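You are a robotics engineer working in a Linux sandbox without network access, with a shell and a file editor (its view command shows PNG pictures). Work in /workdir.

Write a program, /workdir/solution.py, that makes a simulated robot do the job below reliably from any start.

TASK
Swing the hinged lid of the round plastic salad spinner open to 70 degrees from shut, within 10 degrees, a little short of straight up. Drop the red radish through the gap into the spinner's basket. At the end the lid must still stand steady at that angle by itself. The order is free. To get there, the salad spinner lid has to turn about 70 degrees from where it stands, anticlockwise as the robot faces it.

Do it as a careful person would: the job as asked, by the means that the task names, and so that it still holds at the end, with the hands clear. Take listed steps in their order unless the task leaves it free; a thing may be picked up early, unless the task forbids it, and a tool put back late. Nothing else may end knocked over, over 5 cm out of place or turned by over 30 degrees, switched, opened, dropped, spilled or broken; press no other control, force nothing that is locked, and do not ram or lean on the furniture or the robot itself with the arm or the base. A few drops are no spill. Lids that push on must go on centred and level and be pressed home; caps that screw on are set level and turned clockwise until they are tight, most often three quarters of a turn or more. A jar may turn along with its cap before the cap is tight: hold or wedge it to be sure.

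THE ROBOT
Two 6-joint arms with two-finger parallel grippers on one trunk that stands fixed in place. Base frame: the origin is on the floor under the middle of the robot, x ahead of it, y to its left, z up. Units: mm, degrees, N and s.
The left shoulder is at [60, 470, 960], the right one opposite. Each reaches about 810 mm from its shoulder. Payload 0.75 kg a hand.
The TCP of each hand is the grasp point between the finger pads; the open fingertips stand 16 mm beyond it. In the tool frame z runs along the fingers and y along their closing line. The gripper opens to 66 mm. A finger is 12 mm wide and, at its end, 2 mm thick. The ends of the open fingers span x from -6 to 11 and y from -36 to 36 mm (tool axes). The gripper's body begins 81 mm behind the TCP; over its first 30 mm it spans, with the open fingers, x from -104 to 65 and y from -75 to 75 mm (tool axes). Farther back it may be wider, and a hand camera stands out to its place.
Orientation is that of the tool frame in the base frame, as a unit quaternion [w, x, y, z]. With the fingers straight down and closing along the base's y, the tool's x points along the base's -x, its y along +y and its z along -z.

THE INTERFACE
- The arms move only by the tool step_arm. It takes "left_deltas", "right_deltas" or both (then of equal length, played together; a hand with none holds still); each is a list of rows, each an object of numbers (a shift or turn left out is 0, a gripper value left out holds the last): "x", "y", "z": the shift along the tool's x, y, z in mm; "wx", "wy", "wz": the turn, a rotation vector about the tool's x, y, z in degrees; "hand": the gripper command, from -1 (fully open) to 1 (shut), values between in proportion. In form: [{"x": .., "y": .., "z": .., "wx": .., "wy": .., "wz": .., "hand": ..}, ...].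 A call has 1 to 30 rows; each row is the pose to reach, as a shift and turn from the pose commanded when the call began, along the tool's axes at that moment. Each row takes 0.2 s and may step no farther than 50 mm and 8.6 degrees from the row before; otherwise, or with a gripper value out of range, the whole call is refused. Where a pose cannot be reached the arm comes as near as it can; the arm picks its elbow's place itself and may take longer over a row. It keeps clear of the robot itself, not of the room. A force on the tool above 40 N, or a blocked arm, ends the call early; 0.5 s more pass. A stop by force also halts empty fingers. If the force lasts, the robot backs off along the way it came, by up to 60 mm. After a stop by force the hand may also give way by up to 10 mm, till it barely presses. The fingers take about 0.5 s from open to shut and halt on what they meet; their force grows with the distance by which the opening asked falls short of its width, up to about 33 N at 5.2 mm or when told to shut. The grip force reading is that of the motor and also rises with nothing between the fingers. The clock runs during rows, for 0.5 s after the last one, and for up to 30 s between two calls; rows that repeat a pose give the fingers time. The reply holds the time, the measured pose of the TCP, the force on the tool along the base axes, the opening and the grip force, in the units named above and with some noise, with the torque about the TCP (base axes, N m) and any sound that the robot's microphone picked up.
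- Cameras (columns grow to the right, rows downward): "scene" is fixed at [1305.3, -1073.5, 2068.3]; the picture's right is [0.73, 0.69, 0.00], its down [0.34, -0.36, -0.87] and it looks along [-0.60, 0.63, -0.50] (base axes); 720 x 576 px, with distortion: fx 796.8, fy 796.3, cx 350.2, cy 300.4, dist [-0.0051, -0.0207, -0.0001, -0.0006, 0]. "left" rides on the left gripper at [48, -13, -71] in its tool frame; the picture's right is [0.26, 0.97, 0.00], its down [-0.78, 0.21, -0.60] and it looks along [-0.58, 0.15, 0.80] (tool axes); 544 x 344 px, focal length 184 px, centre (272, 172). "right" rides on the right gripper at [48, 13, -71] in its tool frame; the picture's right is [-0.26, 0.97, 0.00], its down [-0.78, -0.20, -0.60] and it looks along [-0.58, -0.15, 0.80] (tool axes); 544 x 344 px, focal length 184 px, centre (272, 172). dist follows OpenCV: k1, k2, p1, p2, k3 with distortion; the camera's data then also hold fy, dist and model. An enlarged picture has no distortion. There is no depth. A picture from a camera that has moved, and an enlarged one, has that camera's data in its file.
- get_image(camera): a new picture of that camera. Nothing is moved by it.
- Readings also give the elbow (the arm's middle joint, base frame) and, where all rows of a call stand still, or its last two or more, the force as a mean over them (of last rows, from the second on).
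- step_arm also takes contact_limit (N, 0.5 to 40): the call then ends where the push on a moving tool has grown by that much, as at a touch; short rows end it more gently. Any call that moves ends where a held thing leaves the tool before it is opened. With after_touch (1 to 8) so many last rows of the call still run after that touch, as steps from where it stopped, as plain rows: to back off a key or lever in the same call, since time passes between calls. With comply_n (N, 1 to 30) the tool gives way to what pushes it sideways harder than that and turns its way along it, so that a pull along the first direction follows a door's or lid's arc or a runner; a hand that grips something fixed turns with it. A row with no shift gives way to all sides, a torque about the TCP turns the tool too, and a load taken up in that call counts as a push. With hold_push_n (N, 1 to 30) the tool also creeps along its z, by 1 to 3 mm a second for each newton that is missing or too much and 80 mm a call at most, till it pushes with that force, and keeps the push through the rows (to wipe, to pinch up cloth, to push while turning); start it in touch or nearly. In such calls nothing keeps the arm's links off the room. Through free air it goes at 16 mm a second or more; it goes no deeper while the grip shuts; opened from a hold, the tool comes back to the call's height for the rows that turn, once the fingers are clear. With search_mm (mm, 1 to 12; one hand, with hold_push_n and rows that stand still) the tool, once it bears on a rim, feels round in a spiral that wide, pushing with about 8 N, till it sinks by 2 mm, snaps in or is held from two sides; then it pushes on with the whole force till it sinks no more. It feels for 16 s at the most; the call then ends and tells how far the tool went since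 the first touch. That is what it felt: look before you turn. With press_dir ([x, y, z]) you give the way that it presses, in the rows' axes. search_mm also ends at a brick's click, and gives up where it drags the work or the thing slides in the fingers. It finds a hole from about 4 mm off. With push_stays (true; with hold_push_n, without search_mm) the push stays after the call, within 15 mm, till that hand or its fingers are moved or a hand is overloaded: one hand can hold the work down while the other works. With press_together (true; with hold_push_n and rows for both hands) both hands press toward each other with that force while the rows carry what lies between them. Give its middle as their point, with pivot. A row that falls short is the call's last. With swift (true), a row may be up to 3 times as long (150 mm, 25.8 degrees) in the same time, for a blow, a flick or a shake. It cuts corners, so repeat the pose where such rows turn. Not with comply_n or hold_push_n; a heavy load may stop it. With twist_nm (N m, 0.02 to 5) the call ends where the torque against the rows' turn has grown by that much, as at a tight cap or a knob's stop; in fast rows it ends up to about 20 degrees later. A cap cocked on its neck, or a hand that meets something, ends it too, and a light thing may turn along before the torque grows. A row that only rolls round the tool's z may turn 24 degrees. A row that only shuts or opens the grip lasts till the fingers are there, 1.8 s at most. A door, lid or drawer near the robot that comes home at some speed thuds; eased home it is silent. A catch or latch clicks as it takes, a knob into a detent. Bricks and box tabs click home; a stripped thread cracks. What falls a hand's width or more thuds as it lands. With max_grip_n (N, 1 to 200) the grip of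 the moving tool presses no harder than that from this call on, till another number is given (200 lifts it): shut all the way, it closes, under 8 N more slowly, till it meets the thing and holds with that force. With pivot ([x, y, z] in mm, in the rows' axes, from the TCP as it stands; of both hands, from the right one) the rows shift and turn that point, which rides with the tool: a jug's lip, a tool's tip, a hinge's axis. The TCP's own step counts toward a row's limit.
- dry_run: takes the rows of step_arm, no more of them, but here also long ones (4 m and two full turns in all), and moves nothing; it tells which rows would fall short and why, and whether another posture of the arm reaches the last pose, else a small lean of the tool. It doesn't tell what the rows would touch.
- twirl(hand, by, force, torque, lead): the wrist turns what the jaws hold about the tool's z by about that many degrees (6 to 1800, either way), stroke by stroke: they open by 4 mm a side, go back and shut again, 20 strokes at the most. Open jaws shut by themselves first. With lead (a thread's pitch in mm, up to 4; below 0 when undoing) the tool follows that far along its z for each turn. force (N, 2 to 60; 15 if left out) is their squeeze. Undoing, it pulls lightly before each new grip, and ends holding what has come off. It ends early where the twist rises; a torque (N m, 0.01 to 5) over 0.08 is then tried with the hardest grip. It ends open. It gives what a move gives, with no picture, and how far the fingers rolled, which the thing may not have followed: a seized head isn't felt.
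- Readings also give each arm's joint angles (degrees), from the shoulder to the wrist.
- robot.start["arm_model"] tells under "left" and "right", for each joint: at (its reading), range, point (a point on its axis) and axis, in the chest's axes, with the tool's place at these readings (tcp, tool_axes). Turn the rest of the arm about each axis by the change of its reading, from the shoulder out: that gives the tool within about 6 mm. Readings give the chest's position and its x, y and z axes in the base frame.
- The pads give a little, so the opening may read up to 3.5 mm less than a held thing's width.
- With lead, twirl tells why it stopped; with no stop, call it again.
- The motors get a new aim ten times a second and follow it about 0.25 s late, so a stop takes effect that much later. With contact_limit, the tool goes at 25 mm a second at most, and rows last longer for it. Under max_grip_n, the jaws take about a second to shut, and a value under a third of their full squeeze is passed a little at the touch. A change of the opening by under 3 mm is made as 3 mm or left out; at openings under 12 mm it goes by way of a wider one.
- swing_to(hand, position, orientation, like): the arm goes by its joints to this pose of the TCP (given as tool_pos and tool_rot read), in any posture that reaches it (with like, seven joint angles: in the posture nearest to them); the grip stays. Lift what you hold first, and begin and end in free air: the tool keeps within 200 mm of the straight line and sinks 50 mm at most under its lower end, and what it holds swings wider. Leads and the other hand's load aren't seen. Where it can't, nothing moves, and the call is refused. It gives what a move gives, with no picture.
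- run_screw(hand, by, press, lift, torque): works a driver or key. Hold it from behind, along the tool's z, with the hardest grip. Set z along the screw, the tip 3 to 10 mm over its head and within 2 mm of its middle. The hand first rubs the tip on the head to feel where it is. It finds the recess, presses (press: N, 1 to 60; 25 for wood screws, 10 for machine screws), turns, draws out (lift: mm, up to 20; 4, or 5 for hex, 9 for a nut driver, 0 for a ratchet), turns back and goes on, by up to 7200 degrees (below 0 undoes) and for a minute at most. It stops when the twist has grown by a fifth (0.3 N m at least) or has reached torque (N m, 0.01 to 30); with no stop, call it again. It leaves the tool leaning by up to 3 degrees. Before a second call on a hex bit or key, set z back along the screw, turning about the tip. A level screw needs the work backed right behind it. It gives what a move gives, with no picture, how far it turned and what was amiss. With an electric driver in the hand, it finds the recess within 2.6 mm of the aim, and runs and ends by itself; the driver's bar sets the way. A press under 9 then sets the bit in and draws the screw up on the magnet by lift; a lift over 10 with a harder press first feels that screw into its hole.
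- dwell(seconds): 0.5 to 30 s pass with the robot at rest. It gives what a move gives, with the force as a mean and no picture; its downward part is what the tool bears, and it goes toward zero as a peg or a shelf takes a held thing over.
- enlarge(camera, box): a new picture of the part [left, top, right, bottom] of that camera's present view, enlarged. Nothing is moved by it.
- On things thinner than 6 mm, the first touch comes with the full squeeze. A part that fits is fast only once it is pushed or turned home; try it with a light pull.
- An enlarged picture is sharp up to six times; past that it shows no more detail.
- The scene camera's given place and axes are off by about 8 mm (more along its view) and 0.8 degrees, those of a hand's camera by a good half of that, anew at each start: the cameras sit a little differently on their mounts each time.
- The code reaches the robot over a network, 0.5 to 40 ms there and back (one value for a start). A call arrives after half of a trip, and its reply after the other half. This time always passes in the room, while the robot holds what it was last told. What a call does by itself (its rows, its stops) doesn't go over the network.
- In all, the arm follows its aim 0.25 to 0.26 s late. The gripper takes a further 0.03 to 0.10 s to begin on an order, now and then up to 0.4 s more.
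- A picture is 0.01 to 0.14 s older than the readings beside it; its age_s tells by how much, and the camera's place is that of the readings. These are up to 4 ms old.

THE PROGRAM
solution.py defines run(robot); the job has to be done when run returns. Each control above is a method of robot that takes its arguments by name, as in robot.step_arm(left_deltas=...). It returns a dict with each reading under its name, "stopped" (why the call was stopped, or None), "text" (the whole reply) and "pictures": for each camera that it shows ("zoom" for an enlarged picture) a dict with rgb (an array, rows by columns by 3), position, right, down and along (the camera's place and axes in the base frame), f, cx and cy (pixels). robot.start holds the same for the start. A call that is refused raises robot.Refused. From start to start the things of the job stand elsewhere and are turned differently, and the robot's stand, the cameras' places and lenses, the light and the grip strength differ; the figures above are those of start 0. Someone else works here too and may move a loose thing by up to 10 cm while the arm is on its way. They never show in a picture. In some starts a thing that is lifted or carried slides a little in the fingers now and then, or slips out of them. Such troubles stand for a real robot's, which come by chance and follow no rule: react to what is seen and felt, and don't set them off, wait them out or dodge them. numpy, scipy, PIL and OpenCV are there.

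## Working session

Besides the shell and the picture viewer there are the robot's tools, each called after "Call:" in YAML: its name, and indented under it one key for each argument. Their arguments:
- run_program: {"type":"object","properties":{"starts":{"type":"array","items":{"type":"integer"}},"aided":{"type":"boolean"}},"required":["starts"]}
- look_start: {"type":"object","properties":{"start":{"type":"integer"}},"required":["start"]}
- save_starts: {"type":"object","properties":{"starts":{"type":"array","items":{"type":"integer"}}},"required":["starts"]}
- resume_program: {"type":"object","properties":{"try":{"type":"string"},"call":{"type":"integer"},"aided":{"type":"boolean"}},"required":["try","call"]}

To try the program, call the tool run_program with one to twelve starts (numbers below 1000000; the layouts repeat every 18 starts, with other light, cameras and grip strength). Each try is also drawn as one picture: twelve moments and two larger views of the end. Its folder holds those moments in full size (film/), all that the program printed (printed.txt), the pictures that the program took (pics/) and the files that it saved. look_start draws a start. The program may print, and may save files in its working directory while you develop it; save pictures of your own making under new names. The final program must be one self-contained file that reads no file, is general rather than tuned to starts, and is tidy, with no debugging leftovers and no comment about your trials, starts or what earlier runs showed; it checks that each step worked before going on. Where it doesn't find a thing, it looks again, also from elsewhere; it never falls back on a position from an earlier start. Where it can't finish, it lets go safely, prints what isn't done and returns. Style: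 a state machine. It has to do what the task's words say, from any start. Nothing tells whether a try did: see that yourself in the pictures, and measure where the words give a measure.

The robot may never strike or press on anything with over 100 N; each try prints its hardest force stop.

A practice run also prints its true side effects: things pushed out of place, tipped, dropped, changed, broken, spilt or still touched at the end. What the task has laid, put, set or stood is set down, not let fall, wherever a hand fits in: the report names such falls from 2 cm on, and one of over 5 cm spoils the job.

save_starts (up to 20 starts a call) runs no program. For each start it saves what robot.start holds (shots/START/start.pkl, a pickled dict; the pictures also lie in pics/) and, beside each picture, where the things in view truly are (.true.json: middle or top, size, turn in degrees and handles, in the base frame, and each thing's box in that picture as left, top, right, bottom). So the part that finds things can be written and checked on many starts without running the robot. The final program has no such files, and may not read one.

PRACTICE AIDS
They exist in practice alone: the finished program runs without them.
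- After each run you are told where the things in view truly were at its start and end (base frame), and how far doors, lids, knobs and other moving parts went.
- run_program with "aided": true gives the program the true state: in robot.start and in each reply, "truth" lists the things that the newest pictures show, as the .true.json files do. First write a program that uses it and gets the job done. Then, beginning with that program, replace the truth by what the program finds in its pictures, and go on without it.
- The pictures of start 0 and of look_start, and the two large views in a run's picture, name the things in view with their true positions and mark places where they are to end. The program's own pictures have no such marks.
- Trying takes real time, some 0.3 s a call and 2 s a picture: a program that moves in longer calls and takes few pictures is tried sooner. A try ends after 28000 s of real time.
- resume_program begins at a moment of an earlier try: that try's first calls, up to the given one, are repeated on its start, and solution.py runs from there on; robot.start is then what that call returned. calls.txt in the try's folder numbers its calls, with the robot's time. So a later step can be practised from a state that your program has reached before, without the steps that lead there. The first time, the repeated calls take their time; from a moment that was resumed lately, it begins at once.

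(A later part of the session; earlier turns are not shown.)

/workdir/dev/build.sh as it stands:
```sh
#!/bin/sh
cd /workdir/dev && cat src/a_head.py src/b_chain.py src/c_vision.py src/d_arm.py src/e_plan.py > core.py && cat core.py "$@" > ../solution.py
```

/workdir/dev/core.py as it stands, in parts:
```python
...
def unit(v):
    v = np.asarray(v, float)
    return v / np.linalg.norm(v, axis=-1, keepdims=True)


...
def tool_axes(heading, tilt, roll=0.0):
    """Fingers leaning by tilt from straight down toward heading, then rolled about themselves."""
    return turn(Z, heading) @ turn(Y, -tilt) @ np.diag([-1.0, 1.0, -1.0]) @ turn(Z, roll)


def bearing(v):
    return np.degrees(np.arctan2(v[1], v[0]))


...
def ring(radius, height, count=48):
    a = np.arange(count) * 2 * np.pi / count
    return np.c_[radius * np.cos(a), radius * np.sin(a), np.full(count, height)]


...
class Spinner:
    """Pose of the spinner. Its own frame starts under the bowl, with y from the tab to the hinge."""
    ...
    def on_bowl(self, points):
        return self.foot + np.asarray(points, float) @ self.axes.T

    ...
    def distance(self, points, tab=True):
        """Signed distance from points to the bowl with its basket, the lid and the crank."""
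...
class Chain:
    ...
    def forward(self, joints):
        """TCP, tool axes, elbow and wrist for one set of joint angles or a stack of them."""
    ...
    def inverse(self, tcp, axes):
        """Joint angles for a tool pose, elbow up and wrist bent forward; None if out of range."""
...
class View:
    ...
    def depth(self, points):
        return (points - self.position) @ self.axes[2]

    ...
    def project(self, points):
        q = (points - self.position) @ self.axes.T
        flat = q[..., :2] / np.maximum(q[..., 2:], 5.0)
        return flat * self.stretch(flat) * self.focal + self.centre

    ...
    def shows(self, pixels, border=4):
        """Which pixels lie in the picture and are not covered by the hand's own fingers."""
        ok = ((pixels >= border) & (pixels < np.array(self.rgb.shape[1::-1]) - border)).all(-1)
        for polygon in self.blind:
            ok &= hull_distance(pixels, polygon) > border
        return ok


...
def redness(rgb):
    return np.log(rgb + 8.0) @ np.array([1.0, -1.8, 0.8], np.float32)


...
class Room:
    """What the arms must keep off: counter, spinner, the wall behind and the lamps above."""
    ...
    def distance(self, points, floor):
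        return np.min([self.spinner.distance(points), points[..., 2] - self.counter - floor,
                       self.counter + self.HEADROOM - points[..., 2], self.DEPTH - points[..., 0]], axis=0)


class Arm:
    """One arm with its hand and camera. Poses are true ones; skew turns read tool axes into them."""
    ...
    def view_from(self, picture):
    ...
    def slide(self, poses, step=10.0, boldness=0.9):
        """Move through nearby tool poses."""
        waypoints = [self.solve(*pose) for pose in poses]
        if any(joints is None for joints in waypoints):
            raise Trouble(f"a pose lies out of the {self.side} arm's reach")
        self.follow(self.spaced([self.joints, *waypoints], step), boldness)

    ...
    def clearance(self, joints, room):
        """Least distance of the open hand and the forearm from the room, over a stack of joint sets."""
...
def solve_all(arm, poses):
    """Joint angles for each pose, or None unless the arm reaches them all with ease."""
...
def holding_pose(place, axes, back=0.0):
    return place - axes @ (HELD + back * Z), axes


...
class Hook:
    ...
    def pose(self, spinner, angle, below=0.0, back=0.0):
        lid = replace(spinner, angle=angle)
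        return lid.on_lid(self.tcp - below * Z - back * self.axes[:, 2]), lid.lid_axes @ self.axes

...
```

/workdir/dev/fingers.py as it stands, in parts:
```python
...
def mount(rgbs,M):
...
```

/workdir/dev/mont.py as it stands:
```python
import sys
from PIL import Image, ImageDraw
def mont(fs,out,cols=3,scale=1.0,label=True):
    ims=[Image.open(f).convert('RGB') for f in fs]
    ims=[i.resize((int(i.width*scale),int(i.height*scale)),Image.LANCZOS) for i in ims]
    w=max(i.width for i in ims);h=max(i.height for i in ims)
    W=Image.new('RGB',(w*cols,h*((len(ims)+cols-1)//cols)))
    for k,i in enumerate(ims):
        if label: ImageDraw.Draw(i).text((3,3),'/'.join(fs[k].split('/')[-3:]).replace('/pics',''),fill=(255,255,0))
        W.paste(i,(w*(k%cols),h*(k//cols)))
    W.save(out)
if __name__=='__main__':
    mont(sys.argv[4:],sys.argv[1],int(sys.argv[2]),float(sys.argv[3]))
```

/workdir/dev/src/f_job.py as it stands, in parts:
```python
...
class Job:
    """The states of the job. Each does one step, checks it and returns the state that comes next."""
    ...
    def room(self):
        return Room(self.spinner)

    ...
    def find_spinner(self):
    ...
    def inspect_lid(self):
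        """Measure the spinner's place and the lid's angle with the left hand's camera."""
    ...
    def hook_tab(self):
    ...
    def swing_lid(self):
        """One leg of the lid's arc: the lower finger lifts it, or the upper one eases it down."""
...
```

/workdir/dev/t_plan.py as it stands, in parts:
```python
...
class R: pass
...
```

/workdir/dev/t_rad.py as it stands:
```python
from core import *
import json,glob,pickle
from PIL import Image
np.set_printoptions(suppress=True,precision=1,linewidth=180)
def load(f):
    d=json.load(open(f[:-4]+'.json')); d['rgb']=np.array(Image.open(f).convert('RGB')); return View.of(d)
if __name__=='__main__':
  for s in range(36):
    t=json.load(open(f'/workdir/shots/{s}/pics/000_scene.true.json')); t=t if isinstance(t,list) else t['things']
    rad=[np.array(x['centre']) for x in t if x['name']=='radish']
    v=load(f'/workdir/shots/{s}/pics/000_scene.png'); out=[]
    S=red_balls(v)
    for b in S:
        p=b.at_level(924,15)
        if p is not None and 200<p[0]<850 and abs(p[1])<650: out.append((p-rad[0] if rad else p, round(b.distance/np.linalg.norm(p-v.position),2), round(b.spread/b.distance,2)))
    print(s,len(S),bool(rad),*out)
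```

Call:
run_program:
  starts: [0,16]

```text
start 0: the program ran to its end; ended at 121 s after 50 calls; force stops 0; side effects: none; picture: runs/011_start0/film.png
truly, at the start (base frame, mm): salad spinner lid middle [530.0, 200.0, 1039.0], turned to -0.0 degrees (shut 0.0, open 100.0); radish middle [343.0, -13.0, 924.0], turned 8.0 degrees; walnut middle [265.0, 450.0, 925.0], turned -90.0 degrees; salad spinner crank middle [579.0, 200.0, 1082.0], turned to 0.0 degrees (shut 0.0, open 360.0); salad spinner middle [530.0, 211.0, 970.0], turned 0.0 degrees; spinner basket middle [530.0, 200.0, 953.0], turned to 0.0 degrees (shut 0.0, open 360.0)
truly, at the end (base frame, mm): salad spinner lid middle [530.0, 297.0, 1160.0], turned to 74.4 degrees (shut 0.0, open 100.0); radish middle [586.0, 214.0, 937.0], turned 116.0 degrees; spinner basket top [529.0, 201.0, 924.0], turned -1.0 degrees; walnut middle [265.0, 450.0, 925.0], turned -90.0 degrees; salad spinner middle [529.0, 213.0, 970.0], turned -1.0 degrees; spinner basket middle [529.0, 201.0, 953.0], turned to 0.2 degrees (shut 0.0, open 360.0)
truly, parts that move: salad spinner lid turns from 0 (shut) to 100 (open) degrees: -0 at the start, -0 to 74.6 on the way, 74.4 at the end; salad spinner crank turns from 0 (shut) to 360 (open) degrees: 0 at the start, -58.2 to 0 on the way, -58.2 at the end; spinner basket turns from 0 (shut) to 360 (open) degrees: 0 at the start, 0 to 0 on the way, 0 at the end; peninsula outer top drawer slides from 0 (shut) to 420 (open) mm: 0 at the start, 0 to 0 on the way, 0 at the end; dining lamp switch turns from 0 (shut) to 12 (open) degrees: 12 at the start, 12 to 12 on the way, 12 at the end; spinner basket turns from 0 (shut) to 360 (open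) degrees: 0 at the start, 0 to 0 on the way, 0 at the end; spinner basket turns from 0 (shut) to 360 (open) degrees: 0.1 at the start, 0.1 to 0.2 on the way, 0.2 at the end; peninsula outer second drawer slides from 0 (shut) to 420 (open) mm: 0 at the start, 0 to 0 on the way, 0 at the end
[0s F2] -> inspect_lid l open 66.0
    lid [529.7 201.5 909.3] yaw 0.0 ang -0.3 turn [ 2.9 -1.8 -1.1] m 0.92
[5s F17] -> decide l open 66.0
    lid [531.6 210.5 907.7] yaw -0.1 ang -0.1 turn [-0.  -0.8  0.3] m 0.93
    lid [532.6 210.9 906.3] yaw -0.0 ang -0.2 turn [ 0.1  0.5 -0.4] m 0.94
    lid [532.3 210.6 905.6] yaw -0.0 ang -0.1 turn [ 0.   0.2 -0. ] m 0.99
[23s F26] -> swing_lid l open 66.0
    lid [531.  210.4 905.7] yaw -0.2 ang 18.8 turn [0.2 0.  0.6] m 0.95
[27s F13] -> swing_lid l open 66.0
    lid [530.1 210.3 905.7] yaw -0.2 ang 39.4 turn [0.2 0.1 0.6] m 0.96
[32s F26] -> swing_lid l open 66.0
    lid [538.2 212.8 897.5] yaw -0.3 ang 59.5 turn [ 0.9  0.2 -0.4] m 0.85
[37s F23] -> swing_lid l open 66.0
    lid [530.8 211.2 906.9] yaw -0.1 ang 73.4 turn [0.  0.2 0.3] m 0.88
[40s F19] -> let_go_of_lid l open 66.0
    lid [530.3 211.5 906.1] yaw -0.2 ang 73.6 turn [0.  0.3 0.5] m 0.90
[50s F18] -> inspect_lid l open 66.0
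    lid [536.9 211.9 910.3] yaw -0.1 ang 73.9 turn [-1.2 -1.8 -1.2] m 0.81
[59s F13] -> decide l open 66.0
    rad [353.9 -29.1 925.7]  [1781]
[59s F0] -> approach_radish l open 66.0
    rad [341.3  -5.3 929.1] (array([  6.2,   0.4, 157.3]), array([-3.4,  2.4,  6.9]), 225) [221]
[65s F20] -> reach_radish l open 66.0
    rad [342.9  -9.6 924.2] (array([-4.7, -1.2, 78.7]), array([-3.1,  2.4,  6.9]), 152) [152]
    rad [344.  -11.8 922.6] (array([ 1.3, -1.6, 39.4]), array([-3.4,  2.4,  7.4]), 112) [113]
    rad [343.9 -12.  923.9] (array([2.1, 0.2, 6.3]), array([-3.1,  2.6,  6.9]), 83) [83]
[74s F9] -> take_radish l open 66.0
    held [ 6.  -0.7  1.4]
[79s F9] -> decide l open 25.4
[94s F21] -> drop_radish l open 25.4
    lid [533.5 209.1 909.7] yaw 0.0 ang 73.8 turn [ 0.4  0.6 -1. ] m 0.64
[103s F19] -> check_basket l open 66.0
    rad [579.8 217.7 931.8] (array([-69.1,   7.3, 262.6]), array([-3.4,  1.9,  7.4]), 346) [373]
[106s F13] -> inspect_lid l open 66.0
    lid [536.8 209.1 909.3] yaw -0.0 ang 74.4 turn [-1.2 -0.6  1. ] m 0.81
[109s F16] -> decide l open 66.0
    lid [536.4 209.6 907.8] yaw -0.1 ang 74.3 turn [-0.   0.2  0. ] m 0.82
Done: the lid stands at 74 degrees and the radish lies in the basket.
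[121s F16] -> None l open 66.0

start 16: the program ran to its end; ended at 166 s after 80 calls; force stops 0; side effects: none; picture: runs/011_start16/film.png
truly, at the start (base frame, mm): salad spinner lid middle [530.0, 100.0, 1039.0], turned to -0.0 degrees (shut 0.0, open 100.0); radish middle [461.0, -188.0, 924.0], turned -20.0 degrees; walnut middle [332.0, 350.0, 925.0], turned -90.0 degrees
truly, at the end (base frame, mm): salad spinner lid middle [530.0, 189.0, 1158.0], turned to 71.1 degrees (shut 0.0, open 100.0); radish middle [587.0, 62.0, 937.0], turned 104.0 degrees; spinner basket top [530.0, 100.0, 924.0], turned 0.0 degrees; walnut middle [332.0, 350.0, 925.0], turned -90.0 degrees; salad spinner crank middle [556.0, 243.0, 1132.0], turned to -57.6 degrees (shut 0.0, open 360.0)
truly, parts that move: salad spinner lid turns from 0 (shut) to 100 (open) degrees: -0 at the start, -0 to 71.9 on the way, 71.1 at the end; salad spinner crank turns from 0 (shut) to 360 (open) degrees: 0 at the start, -57.6 to 0 on the way, -57.6 at the end; spinner basket turns from 0 (shut) to 360 (open) degrees: 0 at the start, 0 to 0 on the way, 0 at the end; peninsula outer top drawer slides from 0 (shut) to 420 (open) mm: 0 at the start, 0 to 0 on the way, 0 at the end; spinner basket turns from 0 (shut) to 360 (open) degrees: 0 at the start, 0 to 0.1 on the way, 0.1 at the end; dining lamp switch turns from 0 (shut) to 12 (open) degrees: 12 at the start, 12 to 12 on the way, 12 at the end
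 92.  912.9] yaw -0.5 ang 20.4 turn [-0.3  0.  -0.2] m 0.88
[33s F13] -> swing_lid l open 66.0
    lid [522.8  93.3 911.6] yaw -0.4 ang 40.2 turn [ 0.1  0.7 -0.3] m 0.82
[38s F31] -> swing_lid l open 66.0
    lid [523.5  92.8 912.8] yaw -0.5 ang 60.3 turn [0.  0.4 0.4] m 0.76
[43s F27] -> swing_lid l open 66.0
    lid [524.8  92.9 912.5] yaw -0.5 ang 71.9 turn [-0.   0.4  0. ] m 0.83
[46s F24] -> let_go_of_lid l open 66.0
    lid [523.2  93.  911.4] yaw -0.4 ang 72.2 turn [ 0.2 -1.6 -1. ] m 0.79
[57s F23] -> inspect_lid l open 66.0
    lid [529.2  91.9 910.2] yaw -0.4 ang 72.2 turn [0.1 1.2 0.6] m 0.88
[66s F25] -> decide l open 66.0
    rad [ 468.1 -219.2  921.8]  [1125]
[66s F0] -> approach_radish l open 66.0
    rad [ 459.9 -186.5  929.2] (array([-31.2,  32.3, 160.9]), array([ 3.1, -0.5, -0.5]), 246) [240]
[75s F17] -> reach_radish r open 66.0
    rad [ 459.  -186.   929.2] (array([ 3.3,  0.8, 75. ]), array([ 3.1, -0. , -0.2]), 153) [150]
    rad [ 458.7 -185.9  927.5] (array([ 4.4,  0.7, 39.7]), array([ 2.9, -0. , -0.3]), 119) [118]
    rad [ 458.7 -186.1  925.3] (array([ 2.1, -0.3,  9. ]), array([ 3.1, -0. , -0.2]), 93) [93]
[83s F18] -> take_radish r open 66.0
    held [ 4.1 -0.2  7.9]
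[88s F8] -> decide r open 25.4
    held [4.  0.9 8.1]
    rad [334.1  19.1 925.2] (array([-13.2, -16. ,  80.1]), array([ 2.6,  0.5, -0.3]), 165) [165]
[99s F22] -> approach_radish r open 65.6
    rad [334.7   9.  928.7] (array([-29.4,  -7.1, 162.5]), array([-3.6, -1.9,  5.3]), 240) [236]
[110s F17] -> reach_radish l open 66.0
    rad [335.1  10.5 926.3] (array([ 5.5,  2. , 77.2]), array([-3.6, -1.9,  4.8]), 150) [149]
    rad [335.   11.5 924.2] (array([ 3.9,  1.5, 40.4]), array([-3.6, -1.9,  4.8]), 115) [116]
    rad [336.2  12.  921.7] (array([2.7, 0. , 9. ]), array([-3.6, -2.2,  4.3]), 87) [88]
[120s F25] -> take_radish l open 66.0
    held [ 5.9 -2.6  1.2]
[124s F19] -> decide l open 27.2
[138s F29] -> drop_radish l open 27.2
    lid [529.7  96.5 911.4] yaw -0.5 ang 72.2 turn [-0.5  0.3  0.3] m 0.55
[145s F31] -> check_basket l open 66.0
    rad None  []
    rad [592.   48.7 932. ] (array([-74.9, -56.3, 265.7]), array([-3.6, -2.2,  4.3]), 356) [391]
[151s F26] -> inspect_lid l open 66.0
    lid [528.3  92.  912.7] yaw -0.4 ang 71.6 turn [ 1.  -0.5 -0.5] m 0.87
[154s F9] -> decide l open 66.0
    lid [529.9  92.7 911.7] yaw -0.5 ang 71.2 turn [ 0.5 -0.3 -0.1] m 0.83
Done: the lid stands at 71 degrees and the radish lies in the basket.
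[166s F15] -> None l open 66.0
```

View /workdir/runs/011_start16/film.png

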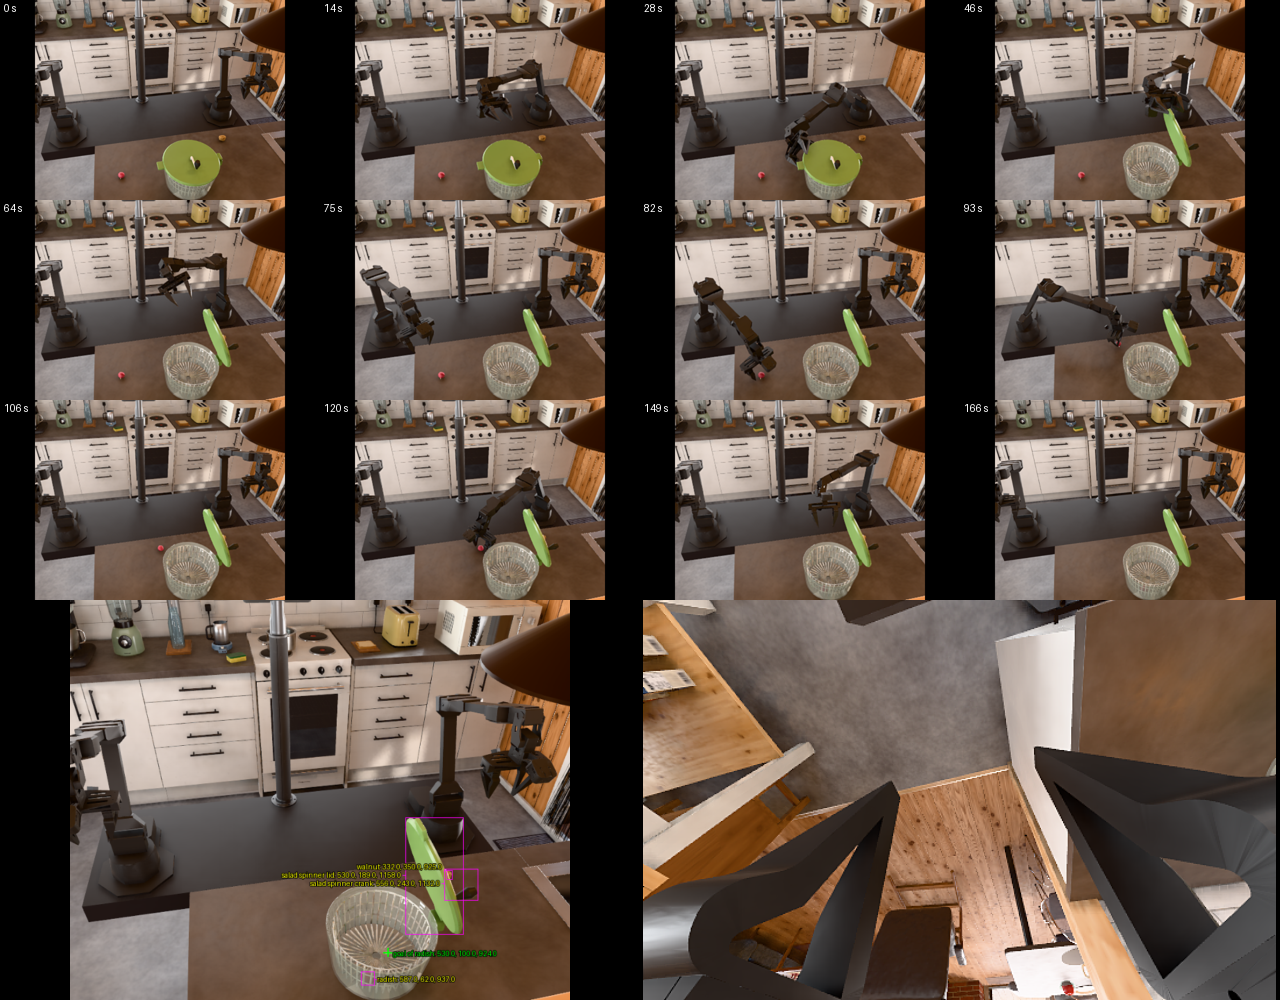

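```bash
cd /workdir && ls runs/011_start0/pics/*.png runs/011_start16/pics/*.png | sed 's/.*pics.//' | tr '\n' ' '; cd dev; cat > t_drop.py <<'E'
from t_plan import *
from scipy.optimize import differential_evolution, minimize
r=R(); r.start=pickle.load(open('/workdir/shots/0/start.pkl','rb')); L=Arm(r,'left')
def parts(q,room):
    tcps,axes,el,wr=L.chain.forward(q); S=room.spinner
    b=L.body@axes.T+tcps; d=S.distance(b)
    return S.distance(L.fingers@axes.T+tcps).min(), d.min(), L.body[d.argmin()], S.distance(np.linspace(el,wr,9)).min()-40
for c in ((530,100),(580,150),(530,200)):
  for ang in (73,):
    sp=Spinner(np.array([*c,910.]),0,ang); room=Room(sp)
    for h in (40,60,80):
        def f(v):
            q=L.chain.inverse(*holding_pose(sp.on_bowl([v[0],v[1],h]),tool_axes(*v[2:])))
            if q is None: return 200
            return -L.clearance(q,room)+max(0,44-q[2])*2+max(0,np.hypot(v[0],v[1])-40)
        o=differential_evolution(f,[(-40,40),(-40,40),(-50,60),(0,60),(-180,180)],maxiter=45,popsize=12,seed=1,polish=False)
        v=o.x; q=L.chain.inverse(*holding_pose(sp.on_bowl([v[0],v[1],h]),tool_axes(*v[2:])))
        print(c,ang,h,round(-o.fun),v,q,[np.round(x) for x in parts(q,room)],flush=True)
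E
python t_drop.py
```

```text
000_left.png 000_right.png 000_scene.png 001_scene.png 003_left.png 007_left.png 010_left.png 012_left.png 015_left.png 017_left.png 020_left.png 022_left.png 026_left.png 032_left.png 033_scene.png 036_left.png 038_left.png 042_left.png 044_left.png 047_left.png 051_left.png 058_left.png 060_left.png 063_left.png 000_left.png 000_right.png 000_scene.png 001_scene.png 003_left.png 007_left.png 010_left.png 015_left.png 018_left.png 020_left.png 023_left.png 025_left.png 028_left.png 032_left.png 037_left.png 038_scene.png 042_right.png 044_right.png 046_right.png 050_right.png 052_right.png 056_right.png 064_right.png 068_left.png 071_left.png 073_left.png 078_left.png 080_left.png 084_left.png 090_left.png 092_left.png 094_left.png 097_left.png (530, 100) 73 40 12 [ 39.   8.  15.  35. -10.] [ 45.  46.  44. -31.  73.  75.] [np.float64(12.0), np.float64(12.0), array([ 24.,  76., -98.]), np.float64(12.0)]
(530, 100) 73 60 14 [36. 11. 17. 37. -1.] [ 45.  45.  44. -34.  75.  67.] [np.float64(31.0), np.float64(14.0), array([ 24.,  76., -85.]), np.float64(15.0)]
(530, 100) 73 80 19 [35. 18. 19. 41. 11.] [ 46.  43.  45. -37.  76.  59.] [np.float64(27.0), np.float64(19.0), array([ 65., -25., -97.]), np.float64(19.0)]
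(580, 150) 73 40 14 [39.  6.  6. 33.  6.] [ 36.  46.  44. -23.  67.  42.] [np.float64(14.0), np.float64(14.0), array([ 24., -76., -98.]), np.float64(15.0)]
(580, 150) 73 60 16 [40.  5.  7. 35.  0.] [ 37.  44.  44. -26.  67.  49.] [np.float64(30.0), np.float64(16.0), array([ 24., -76., -85.]), np.float64(17.0)]
(580, 150) 73 80 18 [  -5.    2.    8.   25. -175.] [  38.   41.   44.  -18.   78. -138.] [np.float64(18.0), np.float64(18.0), array([-84.,   8., -95.]), np.float64(18.0)]
(530, 200) 73 40 16 [28. 26. 42. 27.  0.] [ 35.  37.  58. -27.  79.  81.] [np.float64(16.0), np.float64(17.0), array([ 24.,  76., -98.]), np.float64(16.0)]
(530, 200) 73 60 20 [15. 34. 51. 28. 31.] [ 36.  37.  56. -28.  87.  58.] [np.float64(20.0), np.float64(20.0), array([ 24., -76., -98.]), np.float64(20.0)]
(530, 200) 73 80 25 [16. 32. 50. 31. 16.] [ 37.  37.  53. -31.  89.  72.] [np.float64(26.0), np.float64(25.0), array([ 65., -25., -97.]), np.float64(26.0)]
```

```bash
cd /workdir/dev && cat > e_hold.py <<'E'

def run(robot):
    job = Job(robot); job.find_spinner(); job.inspect_lid(); job.hook_tab()
    def ang():
        t = robot.dwell(seconds=0.5).get('truth'); t = t if isinstance(t, list) else t['things']
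        return [x['now'] for x in t if x['name'] == 'salad spinner lid'][0]
    def look():
        t = robot.get_image(camera='left')['truth']; t = t if isinstance(t, list) else t['things']
        return [x['now'] for x in t if x['name'] == 'salad spinner lid'][0]
    job.lid_aim = 40
    while job.swing_lid() == job.swing_lid: pass
    L, h, a0 = job.left, job.hook, 40
    for a in (56, 60, 64, 68, 72, 76):
        L.slide([h.pose(job.spinner, x) for x in np.linspace(a0, a, 4)[1:]], step=7); b = look()
        L.slide([h.pose(job.spinner, a, 20)], step=7); c = look(); robot.dwell(seconds=30); print('HOLD', a, b, c, look()); a0 = a - 4
E
./build.sh src/f_job.py e_hold.py
cat > t_drop2.py <<'E'
from t_plan import *
from scipy.optimize import differential_evolution, minimize
r=R(); r.start=pickle.load(open('/workdir/shots/0/start.pkl','rb')); L=Arm(r,'left'); print(len(L.body))
for c in ((530,100),(580,150),(530,150),(580,200),(530,200)):
    sp=Spinner(np.array([*c,910.]),0,73); room=Room(sp)
    for margin in (10,13):
        def f(v,show=False):
            axes=tool_axes(*v[3:]); way=max((121+40-v[2])/-axes[2,2],30)
            qs=[L.chain.inverse(*holding_pose(sp.on_bowl(v[:3]),axes,b)) for b in np.linspace(0,way,5)]
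            if any(q is None for q in qs): return 2000
            qs=np.array(qs); cl=L.clearance(qs,room)
            if show: print('   ',round(cl),qs[:,2].min().round(),round(way),end=' ')
            return v[2]+0.8*np.hypot(v[0],v[1])+15*max(0,margin-cl)+15*max(0,44-qs[:,2].min())
        t0=time.time()
        o=differential_evolution(f,[(-45,45),(-45,45),(35,150),(-40,60),(10,60),(-35,35)],maxiter=45,popsize=8,seed=1,polish=False)
        f(o.x,True); print(c,margin,round(o.fun),o.x,round(time.time()-t0,1),flush=True)
E
python t_drop2.py
```

```text
456
    10 47.0 122 (530, 100) 10 93 [ 38.  -0.  63.   7.  37. -16.] 3.7
    14 47.0 82 (530, 100) 13 111 [19.  2. 96.  8. 37. -4.] 3.8
    11 44.0 132 (580, 150) 10 81 [35.  5. 50.  7. 33.  5.] 3.8
    13 44.0 108 (580, 150) 13 98 [32.  7. 72.  8. 35. -8.] 4.0
    10 47.0 138 (530, 150) 10 68 [31. 12. 42. 19. 30. -3.] 3.9
    14 45.0 93 (530, 150) 13 89 [11.  8. 78. 19. 28. -7.] 4.0
    11 47.0 140 (580, 200) 10 57 [27.  3. 35.  9. 26. -0.] 3.7
    13 47.0 136 (580, 200) 13 65 [31.  2. 39.  9. 27. -7.] 3.8
    10 44.0 133 (530, 200) 10 47 [12.  5. 36. 26. 20. -2.] 4.2
    13 44.0 120 (530, 200) 13 67 [16.  9. 51. 31. 24.  1.] 4.1
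```

Call:
run_program:
  starts: [16,1,3,22]
  aided: true

```text
start 16: the program ran to its end; ended at 239 s after 50 calls; force stops 0; side effects: none; picture: runs/012_start16/film.png
truly, at the start (base frame, mm): salad spinner lid middle [530.0, 100.0, 1039.0], turned to -0.0 degrees (shut 0.0, open 100.0); radish middle [461.0, -188.0, 924.0], turned -20.0 degrees; walnut middle [332.0, 350.0, 925.0], turned -90.0 degrees
truly, at the end (base frame, mm): salad spinner lid middle [530.0, 198.0, 1160.0], turned to 75.4 degrees (shut 0.0, open 100.0); radish middle [461.0, -188.0, 924.0], turned -20.0 degrees; spinner basket top [530.0, 100.0, 924.0], turned 0.0 degrees; salad spinner crank middle [556.0, 250.0, 1130.0], turned to -58.7 degrees (shut 0.0, open 360.0); salad spinner middle [530.0, 112.0, 970.0], turned 0.0 degrees; spinner basket middle [530.0, 100.0, 953.0], turned to -0.1 degrees (shut 0.0, open 360.0)
truly, parts that move: salad spinner lid turns from 0 (shut) to 100 (open) degrees: -0 at the start, -0 to 75.4 on the way, 75.4 at the end; salad spinner crank turns from 0 (shut) to 360 (open) degrees: 0 at the start, -58.7 to 0 on the way, -58.7 at the end; spinner basket turns from 0 (shut) to 360 (open) degrees: 0 at the start, -0.1 to 0 on the way, -0.1 at the end; peninsula outer top drawer slides from 0 (shut) to 420 (open) mm: 0 at the start, 0 to 0 on the way, 0 at the end; spinner basket turns from 0 (shut) to 360 (open) degrees: 0 at the start, -0.1 to 0 on the way, -0.1 at the end; dining lamp switch turns from 0 (shut) to 12 (open) degrees: 12 at the start, 12 to 12 on the way, 12 at the end
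HOLD 56 56.0 51.8 51.3
HOLD 60 58.9 55.8 55.4
HOLD 64 63.1 59.6 59.2
HOLD 68 67.3 67.4 67.4
HOLD 72 71.3 71.3 71.3
HOLD 76 75.4 75.4 75.4

start 1: the program ran to its end; ended at 239 s after 50 calls; force stops 0; side effects: none; picture: runs/012_start1/film.png
truly, at the start (base frame, mm): salad spinner lid middle [530.0, 150.0, 1039.0], turned to -0.0 degrees (shut 0.0, open 100.0); radish middle [289.0, -164.0, 924.0], turned 162.0 degrees; walnut middle [400.0, 348.0, 925.0], turned -90.0 degrees; salad spinner crank middle [579.0, 150.0, 1082.0], turned to 0.0 degrees (shut 0.0, open 360.0); salad spinner middle [530.0, 161.0, 970.0], turned 0.0 degrees; spinner basket middle [530.0, 150.0, 953.0], turned to 0.0 degrees (shut 0.0, open 360.0)
truly, at the end (base frame, mm): salad spinner lid middle [530.0, 249.0, 1160.0], turned to 75.9 degrees (shut 0.0, open 100.0); radish middle [289.0, -164.0, 924.0], turned 162.0 degrees; salad spinner crank middle [556.0, 301.0, 1129.0], turned to -58.9 degrees (shut 0.0, open 360.0); salad spinner middle [529.0, 162.0, 970.0], turned 0.0 degrees; spinner basket middle [529.0, 151.0, 953.0], turned to 0.0 degrees (shut 0.0, open 360.0); walnut middle [400.0, 348.0, 925.0], turned -90.0 degrees
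truly, parts that move: salad spinner lid turns from 0 (shut) to 100 (open) degrees: -0 at the start, -0 to 75.9 on the way, 75.9 at the end; salad spinner crank turns from 0 (shut) to 360 (open) degrees: 0 at the start, -58.9 to 0 on the way, -58.9 at the end; spinner basket turns from 0 (shut) to 360 (open) degrees: 0 at the start, 0 to 0 on the way, 0 at the end; peninsula outer top drawer slides from 0 (shut) to 420 (open) mm: 0 at the start, 0 to 0 on the way, 0 at the end; spinner basket turns from 0 (shut) to 360 (open) degrees: 0 at the start, 0 to 0 on the way, 0 at the end; dining lamp switch turns from 0 (shut) to 12 (open) degrees: 12 at the start, 12 to 12 on the way, 12 at the end; peninsula inner top drawer slides from 0 (shut) to 420 (open) mm: 0 at the start, 0 to 0 on the way, 0 at the end
HOLD 56 56.2 51.7 51.3
HOLD 60 59.4 55.8 55.4
HOLD 64 63.6 59.6 59.2
HOLD 68 68.0 68.1 68.1
HOLD 72 71.6 71.7 71.7
HOLD 76 75.9 75.9 75.9

start 3: the program ran to its end; ended at 238 s after 50 calls; force stops 0; side effects: none; picture: runs/012_start3/film.png
truly, at the start (base frame, mm): salad spinner lid middle [530.0, 200.0, 1039.0], turned to -0.0 degrees (shut 0.0, open 100.0); radish middle [431.0, -87.0, 924.0], turned 66.0 degrees; walnut middle [485.0, 450.0, 925.0], turned -90.0 degrees; salad spinner crank middle [579.0, 200.0, 1082.0], turned to 0.0 degrees (shut 0.0, open 360.0); salad spinner middle [530.0, 211.0, 970.0], turned 0.0 degrees; spinner basket middle [530.0, 200.0, 953.0], turned to 0.0 degrees (shut 0.0, open 360.0)
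truly, at the end (base frame, mm): salad spinner lid middle [530.0, 301.0, 1161.0], turned to 76.4 degrees (shut 0.0, open 100.0); radish middle [431.0, -87.0, 924.0], turned 66.0 degrees; salad spinner crank middle [557.0, 352.0, 1129.0], turned to -58.8 degrees (shut 0.0, open 360.0); salad spinner middle [529.0, 213.0, 970.0], turned -1.0 degrees; spinner basket middle [529.0, 201.0, 953.0], turned to 0.0 degrees (shut 0.0, open 360.0); walnut middle [485.0, 450.0, 925.0], turned -90.0 degrees
truly, parts that move: salad spinner lid turns from 0 (shut) to 100 (open) degrees: -0 at the start, -0 to 76.4 on the way, 76.4 at the end; salad spinner crank turns from 0 (shut) to 360 (open) degrees: 0 at the start, -58.8 to 0 on the way, -58.8 at the end; spinner basket turns from 0 (shut) to 360 (open) degrees: 0 at the start, 0 to 0.1 on the way, 0 at the end; peninsula outer top drawer slides from 0 (shut) to 420 (open) mm: 0 at the start, 0 to 0 on the way, 0 at the end; dining lamp switch turns from 0 (shut) to 12 (open) degrees: 12 at the start, 12 to 12 on the way, 12 at the end
HOLD 56 56.5 51.3 50.4
HOLD 60 59.5 55.8 55.1
HOLD 64 63.8 59.8 59.2
HOLD 68 68.3 68.4 68.4
HOLD 72 72.2 72.2 72.2
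HOLD 76 76.3 76.4 76.4

start 22: the program ran to its end; ended at 240 s after 51 calls; force stops 0; side effects: none; picture: runs/012_start22/film.png
truly, at the start (base frame, mm): salad spinner lid middle [580.0, 200.0, 1039.0], turned to -0.0 degrees (shut 0.0, open 100.0); radish middle [459.0, -8.0, 924.0], turned -109.0 degrees; walnut middle [481.0, 450.0, 925.0], turned -90.0 degrees; salad spinner crank middle [629.0, 200.0, 1082.0], turned to 0.0 degrees (shut 0.0, open 360.0); salad spinner middle [580.0, 211.0, 970.0], turned 0.0 degrees; spinner basket middle [580.0, 200.0, 953.0], turned to 0.0 degrees (shut 0.0, open 360.0)
truly, at the end (base frame, mm): salad spinner lid middle [580.0, 301.0, 1161.0], turned to 76.4 degrees (shut 0.0, open 100.0); radish middle [459.0, -8.0, 924.0], turned -109.0 degrees; spinner basket top [579.0, 201.0, 924.0], turned -1.0 degrees; salad spinner middle [579.0, 212.0, 970.0], turned -1.0 degrees; spinner basket middle [579.0, 201.0, 953.0], turned to 0.1 degrees (shut 0.0, open 360.0)
truly, parts that move: salad spinner lid turns from 0 (shut) to 100 (open) degrees: -0 at the start, -0 to 76.4 on the way, 76.4 at the end; salad spinner crank turns from 0 (shut) to 360 (open) degrees: 0 at the start, -59.3 to 0 on the way, -59.3 at the end; spinner basket turns from 0 (shut) to 360 (open) degrees: 0 at the start, 0 to 0.1 on the way, 0.1 at the end; peninsula outer top drawer slides from 0 (shut) to 420 (open) mm: 0 at the start, 0 to 0 on the way, 0 at the end; spinner basket turns from 0 (shut) to 360 (open) degrees: 0 at the start, 0 to 0 on the way, 0 at the end; dining lamp switch turns from 0 (shut) to 12 (open) degrees: 12 at the start, 12 to 12 on the way, 12 at the end; spinner basket turns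 from 0 (shut) to 360 (open) degrees: 0.1 at the start, 0.1 to 0.1 on the way, 0.1 at the end
HOLD 56 56.5 52.2 51.5
HOLD 60 59.5 55.7 55.3
HOLD 64 63.5 59.9 59.6
HOLD 68 67.9 68.1 68.1
HOLD 72 72.1 72.1 72.1
HOLD 76 76.3 76.4 76.4
```

```bash
cd /workdir && P=runs/011_start16/pics; Q=runs/011_start0/pics; python dev/mont.py v/a.png 3 1.0 $Q/020_left.png $Q/044_left.png $Q/047_left.png $Q/051_left.png $Q/058_left.png $P/052_right.png $P/080_left.png $P/084_left.png $P/090_left.png $P/092_left.png $P/094_left.png $P/078_left.png
```

```text
(no output)
```

View /workdir/v/a.png

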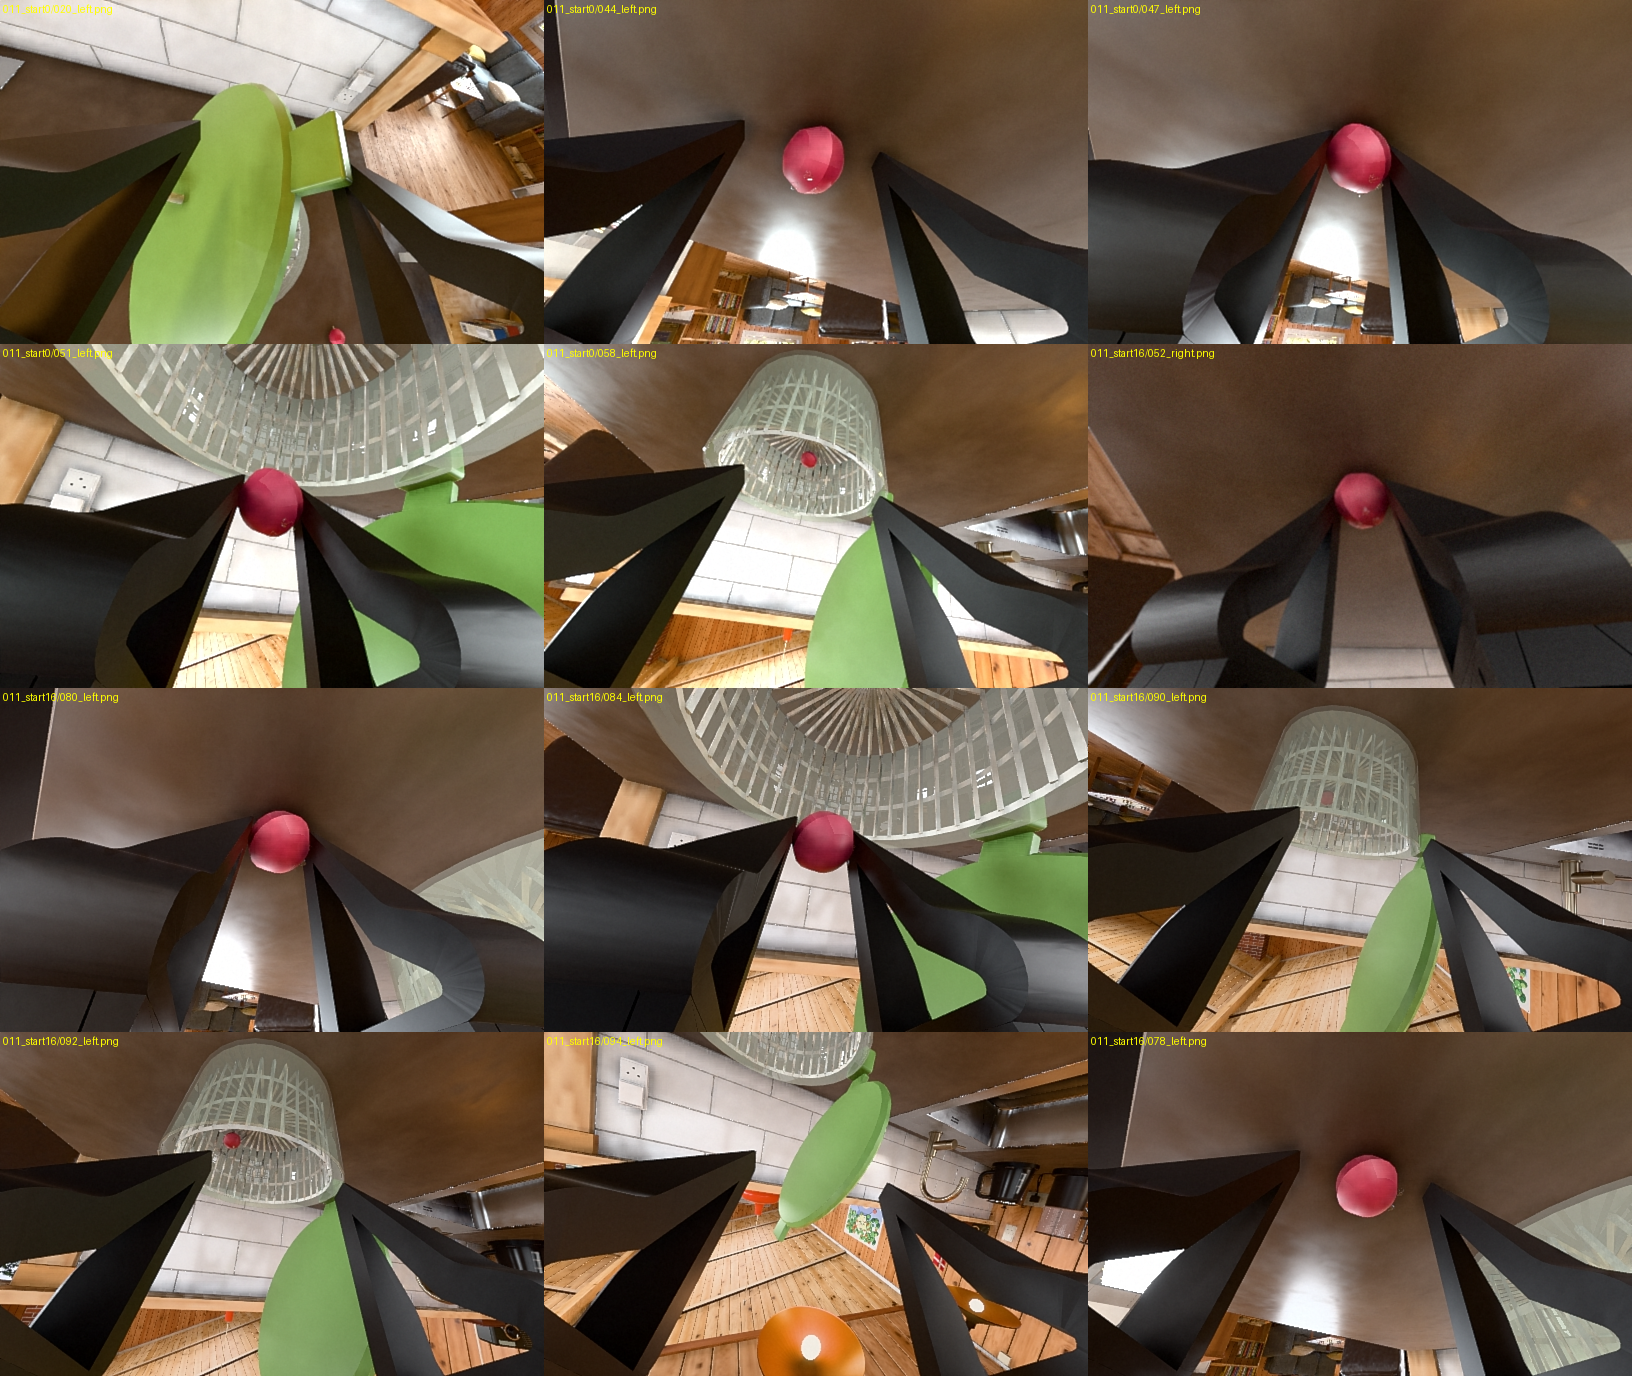

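```bash
cd /workdir/dev && cat > t_vis.py <<'E'
from t_plan import *
r=R(); r.start=pickle.load(open('/workdir/shots/0/start.pkl','rb')); L=Arm(r,'left'); L.mount.offset[:]=0; L.mount.learn=lambda v:None
v0=L.view_from(r.start['pictures']['left']); cp=(v0.position-L.tcp)@L.axes; cA=v0.axes@L.axes
pts=np.vstack([ring(66,28,14),ring(35,28,8),[[0,0,28]]])
res={}
for c in ((530,100),(580,150),(530,150),(580,200),(530,200)):
    sp=Spinner(np.array([*c,910.]),0,73); room=Room(sp); P=sp.on_bowl(pts); tg=sp.on_bowl(14*Z)
    for tilt,d,sw,roll,side in itertools.product(range(15,76,10),(200,240,280,320),(15,30,45,60),(0,-60,-120,-150),(0.1,0.5,1.0)):
        axes=tool_axes(bearing(tg-L.chain.shoulder)+sw,tilt,roll); tcp=tg-d*axes@unit([-side,0,1])
        q=solve_all(L,[(tcp,axes)]); vis=0
        if q is not None and L.clearance(q,room)>35:
            v=replace(v0,position=tcp+axes@cp,axes=cA@axes.T)
            ok=v.shows(v.project(P),6)&(v.depth(P)>0)
            ok&=sp.distance(np.linspace(P+unit(v.position-P)*20,v.position,40)).min(0)>2
            vis=ok.mean()
        res.setdefault((tilt,d,sw,roll,side),[]).append(round(vis*100))
for k in sorted(res,key=lambda k:-np.mean(res[k]))[:14]: print(k,res[k])
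print()
for k in sorted([k for k in res if k[3]==0],key=lambda k:-np.mean(res[k]))[:6]: print(k,res[k])
E
python t_vis.py; python - <<'E'
import sys; sys.path.insert(0,'/workdir/dev')
from t_rad import *
v=load('/workdir/runs/011_start16/pics/090_left.png'); r=redness(cv2.GaussianBlur(v.rgb,(0,0),.8)); print((r[100:122:2,228:252:2]*100).round())
E
```

```text
(35, 320, 30, -150, 0.1) [100, 100, 100, 100, 100]
(55, 200, 30, -150, 1.0) [100, 100, 100, 100, 100]
(55, 240, 30, -150, 1.0) [100, 100, 100, 100, 100]
(55, 280, 15, -150, 1.0) [100, 100, 100, 100, 100]
(65, 200, 30, -150, 1.0) [91, 91, 91, 91, 91]
(65, 200, 45, -150, 1.0) [91, 91, 91, 91, 91]
(55, 240, 45, -150, 0.5) [87, 87, 87, 87, 91]
(55, 240, 30, -150, 0.5) [87, 87, 87, 87, 87]
(55, 280, 30, -150, 0.5) [83, 87, 87, 87, 87]
(65, 240, 15, -150, 1.0) [83, 87, 87, 87, 87]
(65, 240, 30, -150, 1.0) [87, 87, 87, 83, 87]
(45, 240, 45, -150, 0.1) [83, 87, 83, 87, 87]
(55, 280, 15, -150, 0.5) [87, 87, 87, 83, 83]
(65, 280, 15, -150, 1.0) [83, 87, 83, 87, 87]

(15, 320, 30, 0, 0.5) [57, 57, 57, 57, 57]
(15, 320, 15, 0, 0.5) [52, 48, 48, 52, 48]
(25, 320, 30, 0, 0.1) [0, 0, 78, 74, 78]
(15, 280, 30, 0, 0.5) [0, 52, 52, 48, 52]
(15, 240, 45, 0, 0.5) [48, 0, 48, 48, 48]
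(35, 320, 15, 0, 0.1) [35, 39, 39, 35, 39]
[[ -7.  -7.  -9.  -8.  -7.  -6.  -6.  -6.  -7.  -9.  -9.  -9.]
 [ -8.  -8.  -9.  -7.  -2.   1.  -0.  -2.  -6.  -9.  -9.  -8.]
 [-10.  -9.  -7.  -2.  11.  15.  15.  11.   3.  -6.  -8.  -8.]
 [ -9.  -8.  -7.   4.  19.  20.  21.  19.  11.  -4.  -9.  -8.]
 [ -9.  -8.  -5.  10.  23.  22.  22.  20.  12.  -4.  -9.  -9.]
 [ -9.  -8.  -3.  16.  26.  25.  24.  21.  10.  -5.  -9. -10.]
 [ -9.  -8.   1.  21.  27.  27.  26.  21.   7.  -7.  -9. -10.]
 [-10.  -9.  -0.  18.  24.  24.  23.  19.   3.  -7.  -9. -10.]
 [-10.  -9.  -6.   3.  11.  13.  10.   7.  -4.  -9. -10.  -9.]
 [ -9. -10.  -9.  -8.  -6.  -4.  -5.  -6.  -9. -10. -10.  -9.]
 [ -9. -10. -10.  -9.  -9.  -9.  -9.  -9. -10. -10.  -9.  -8.]]
```

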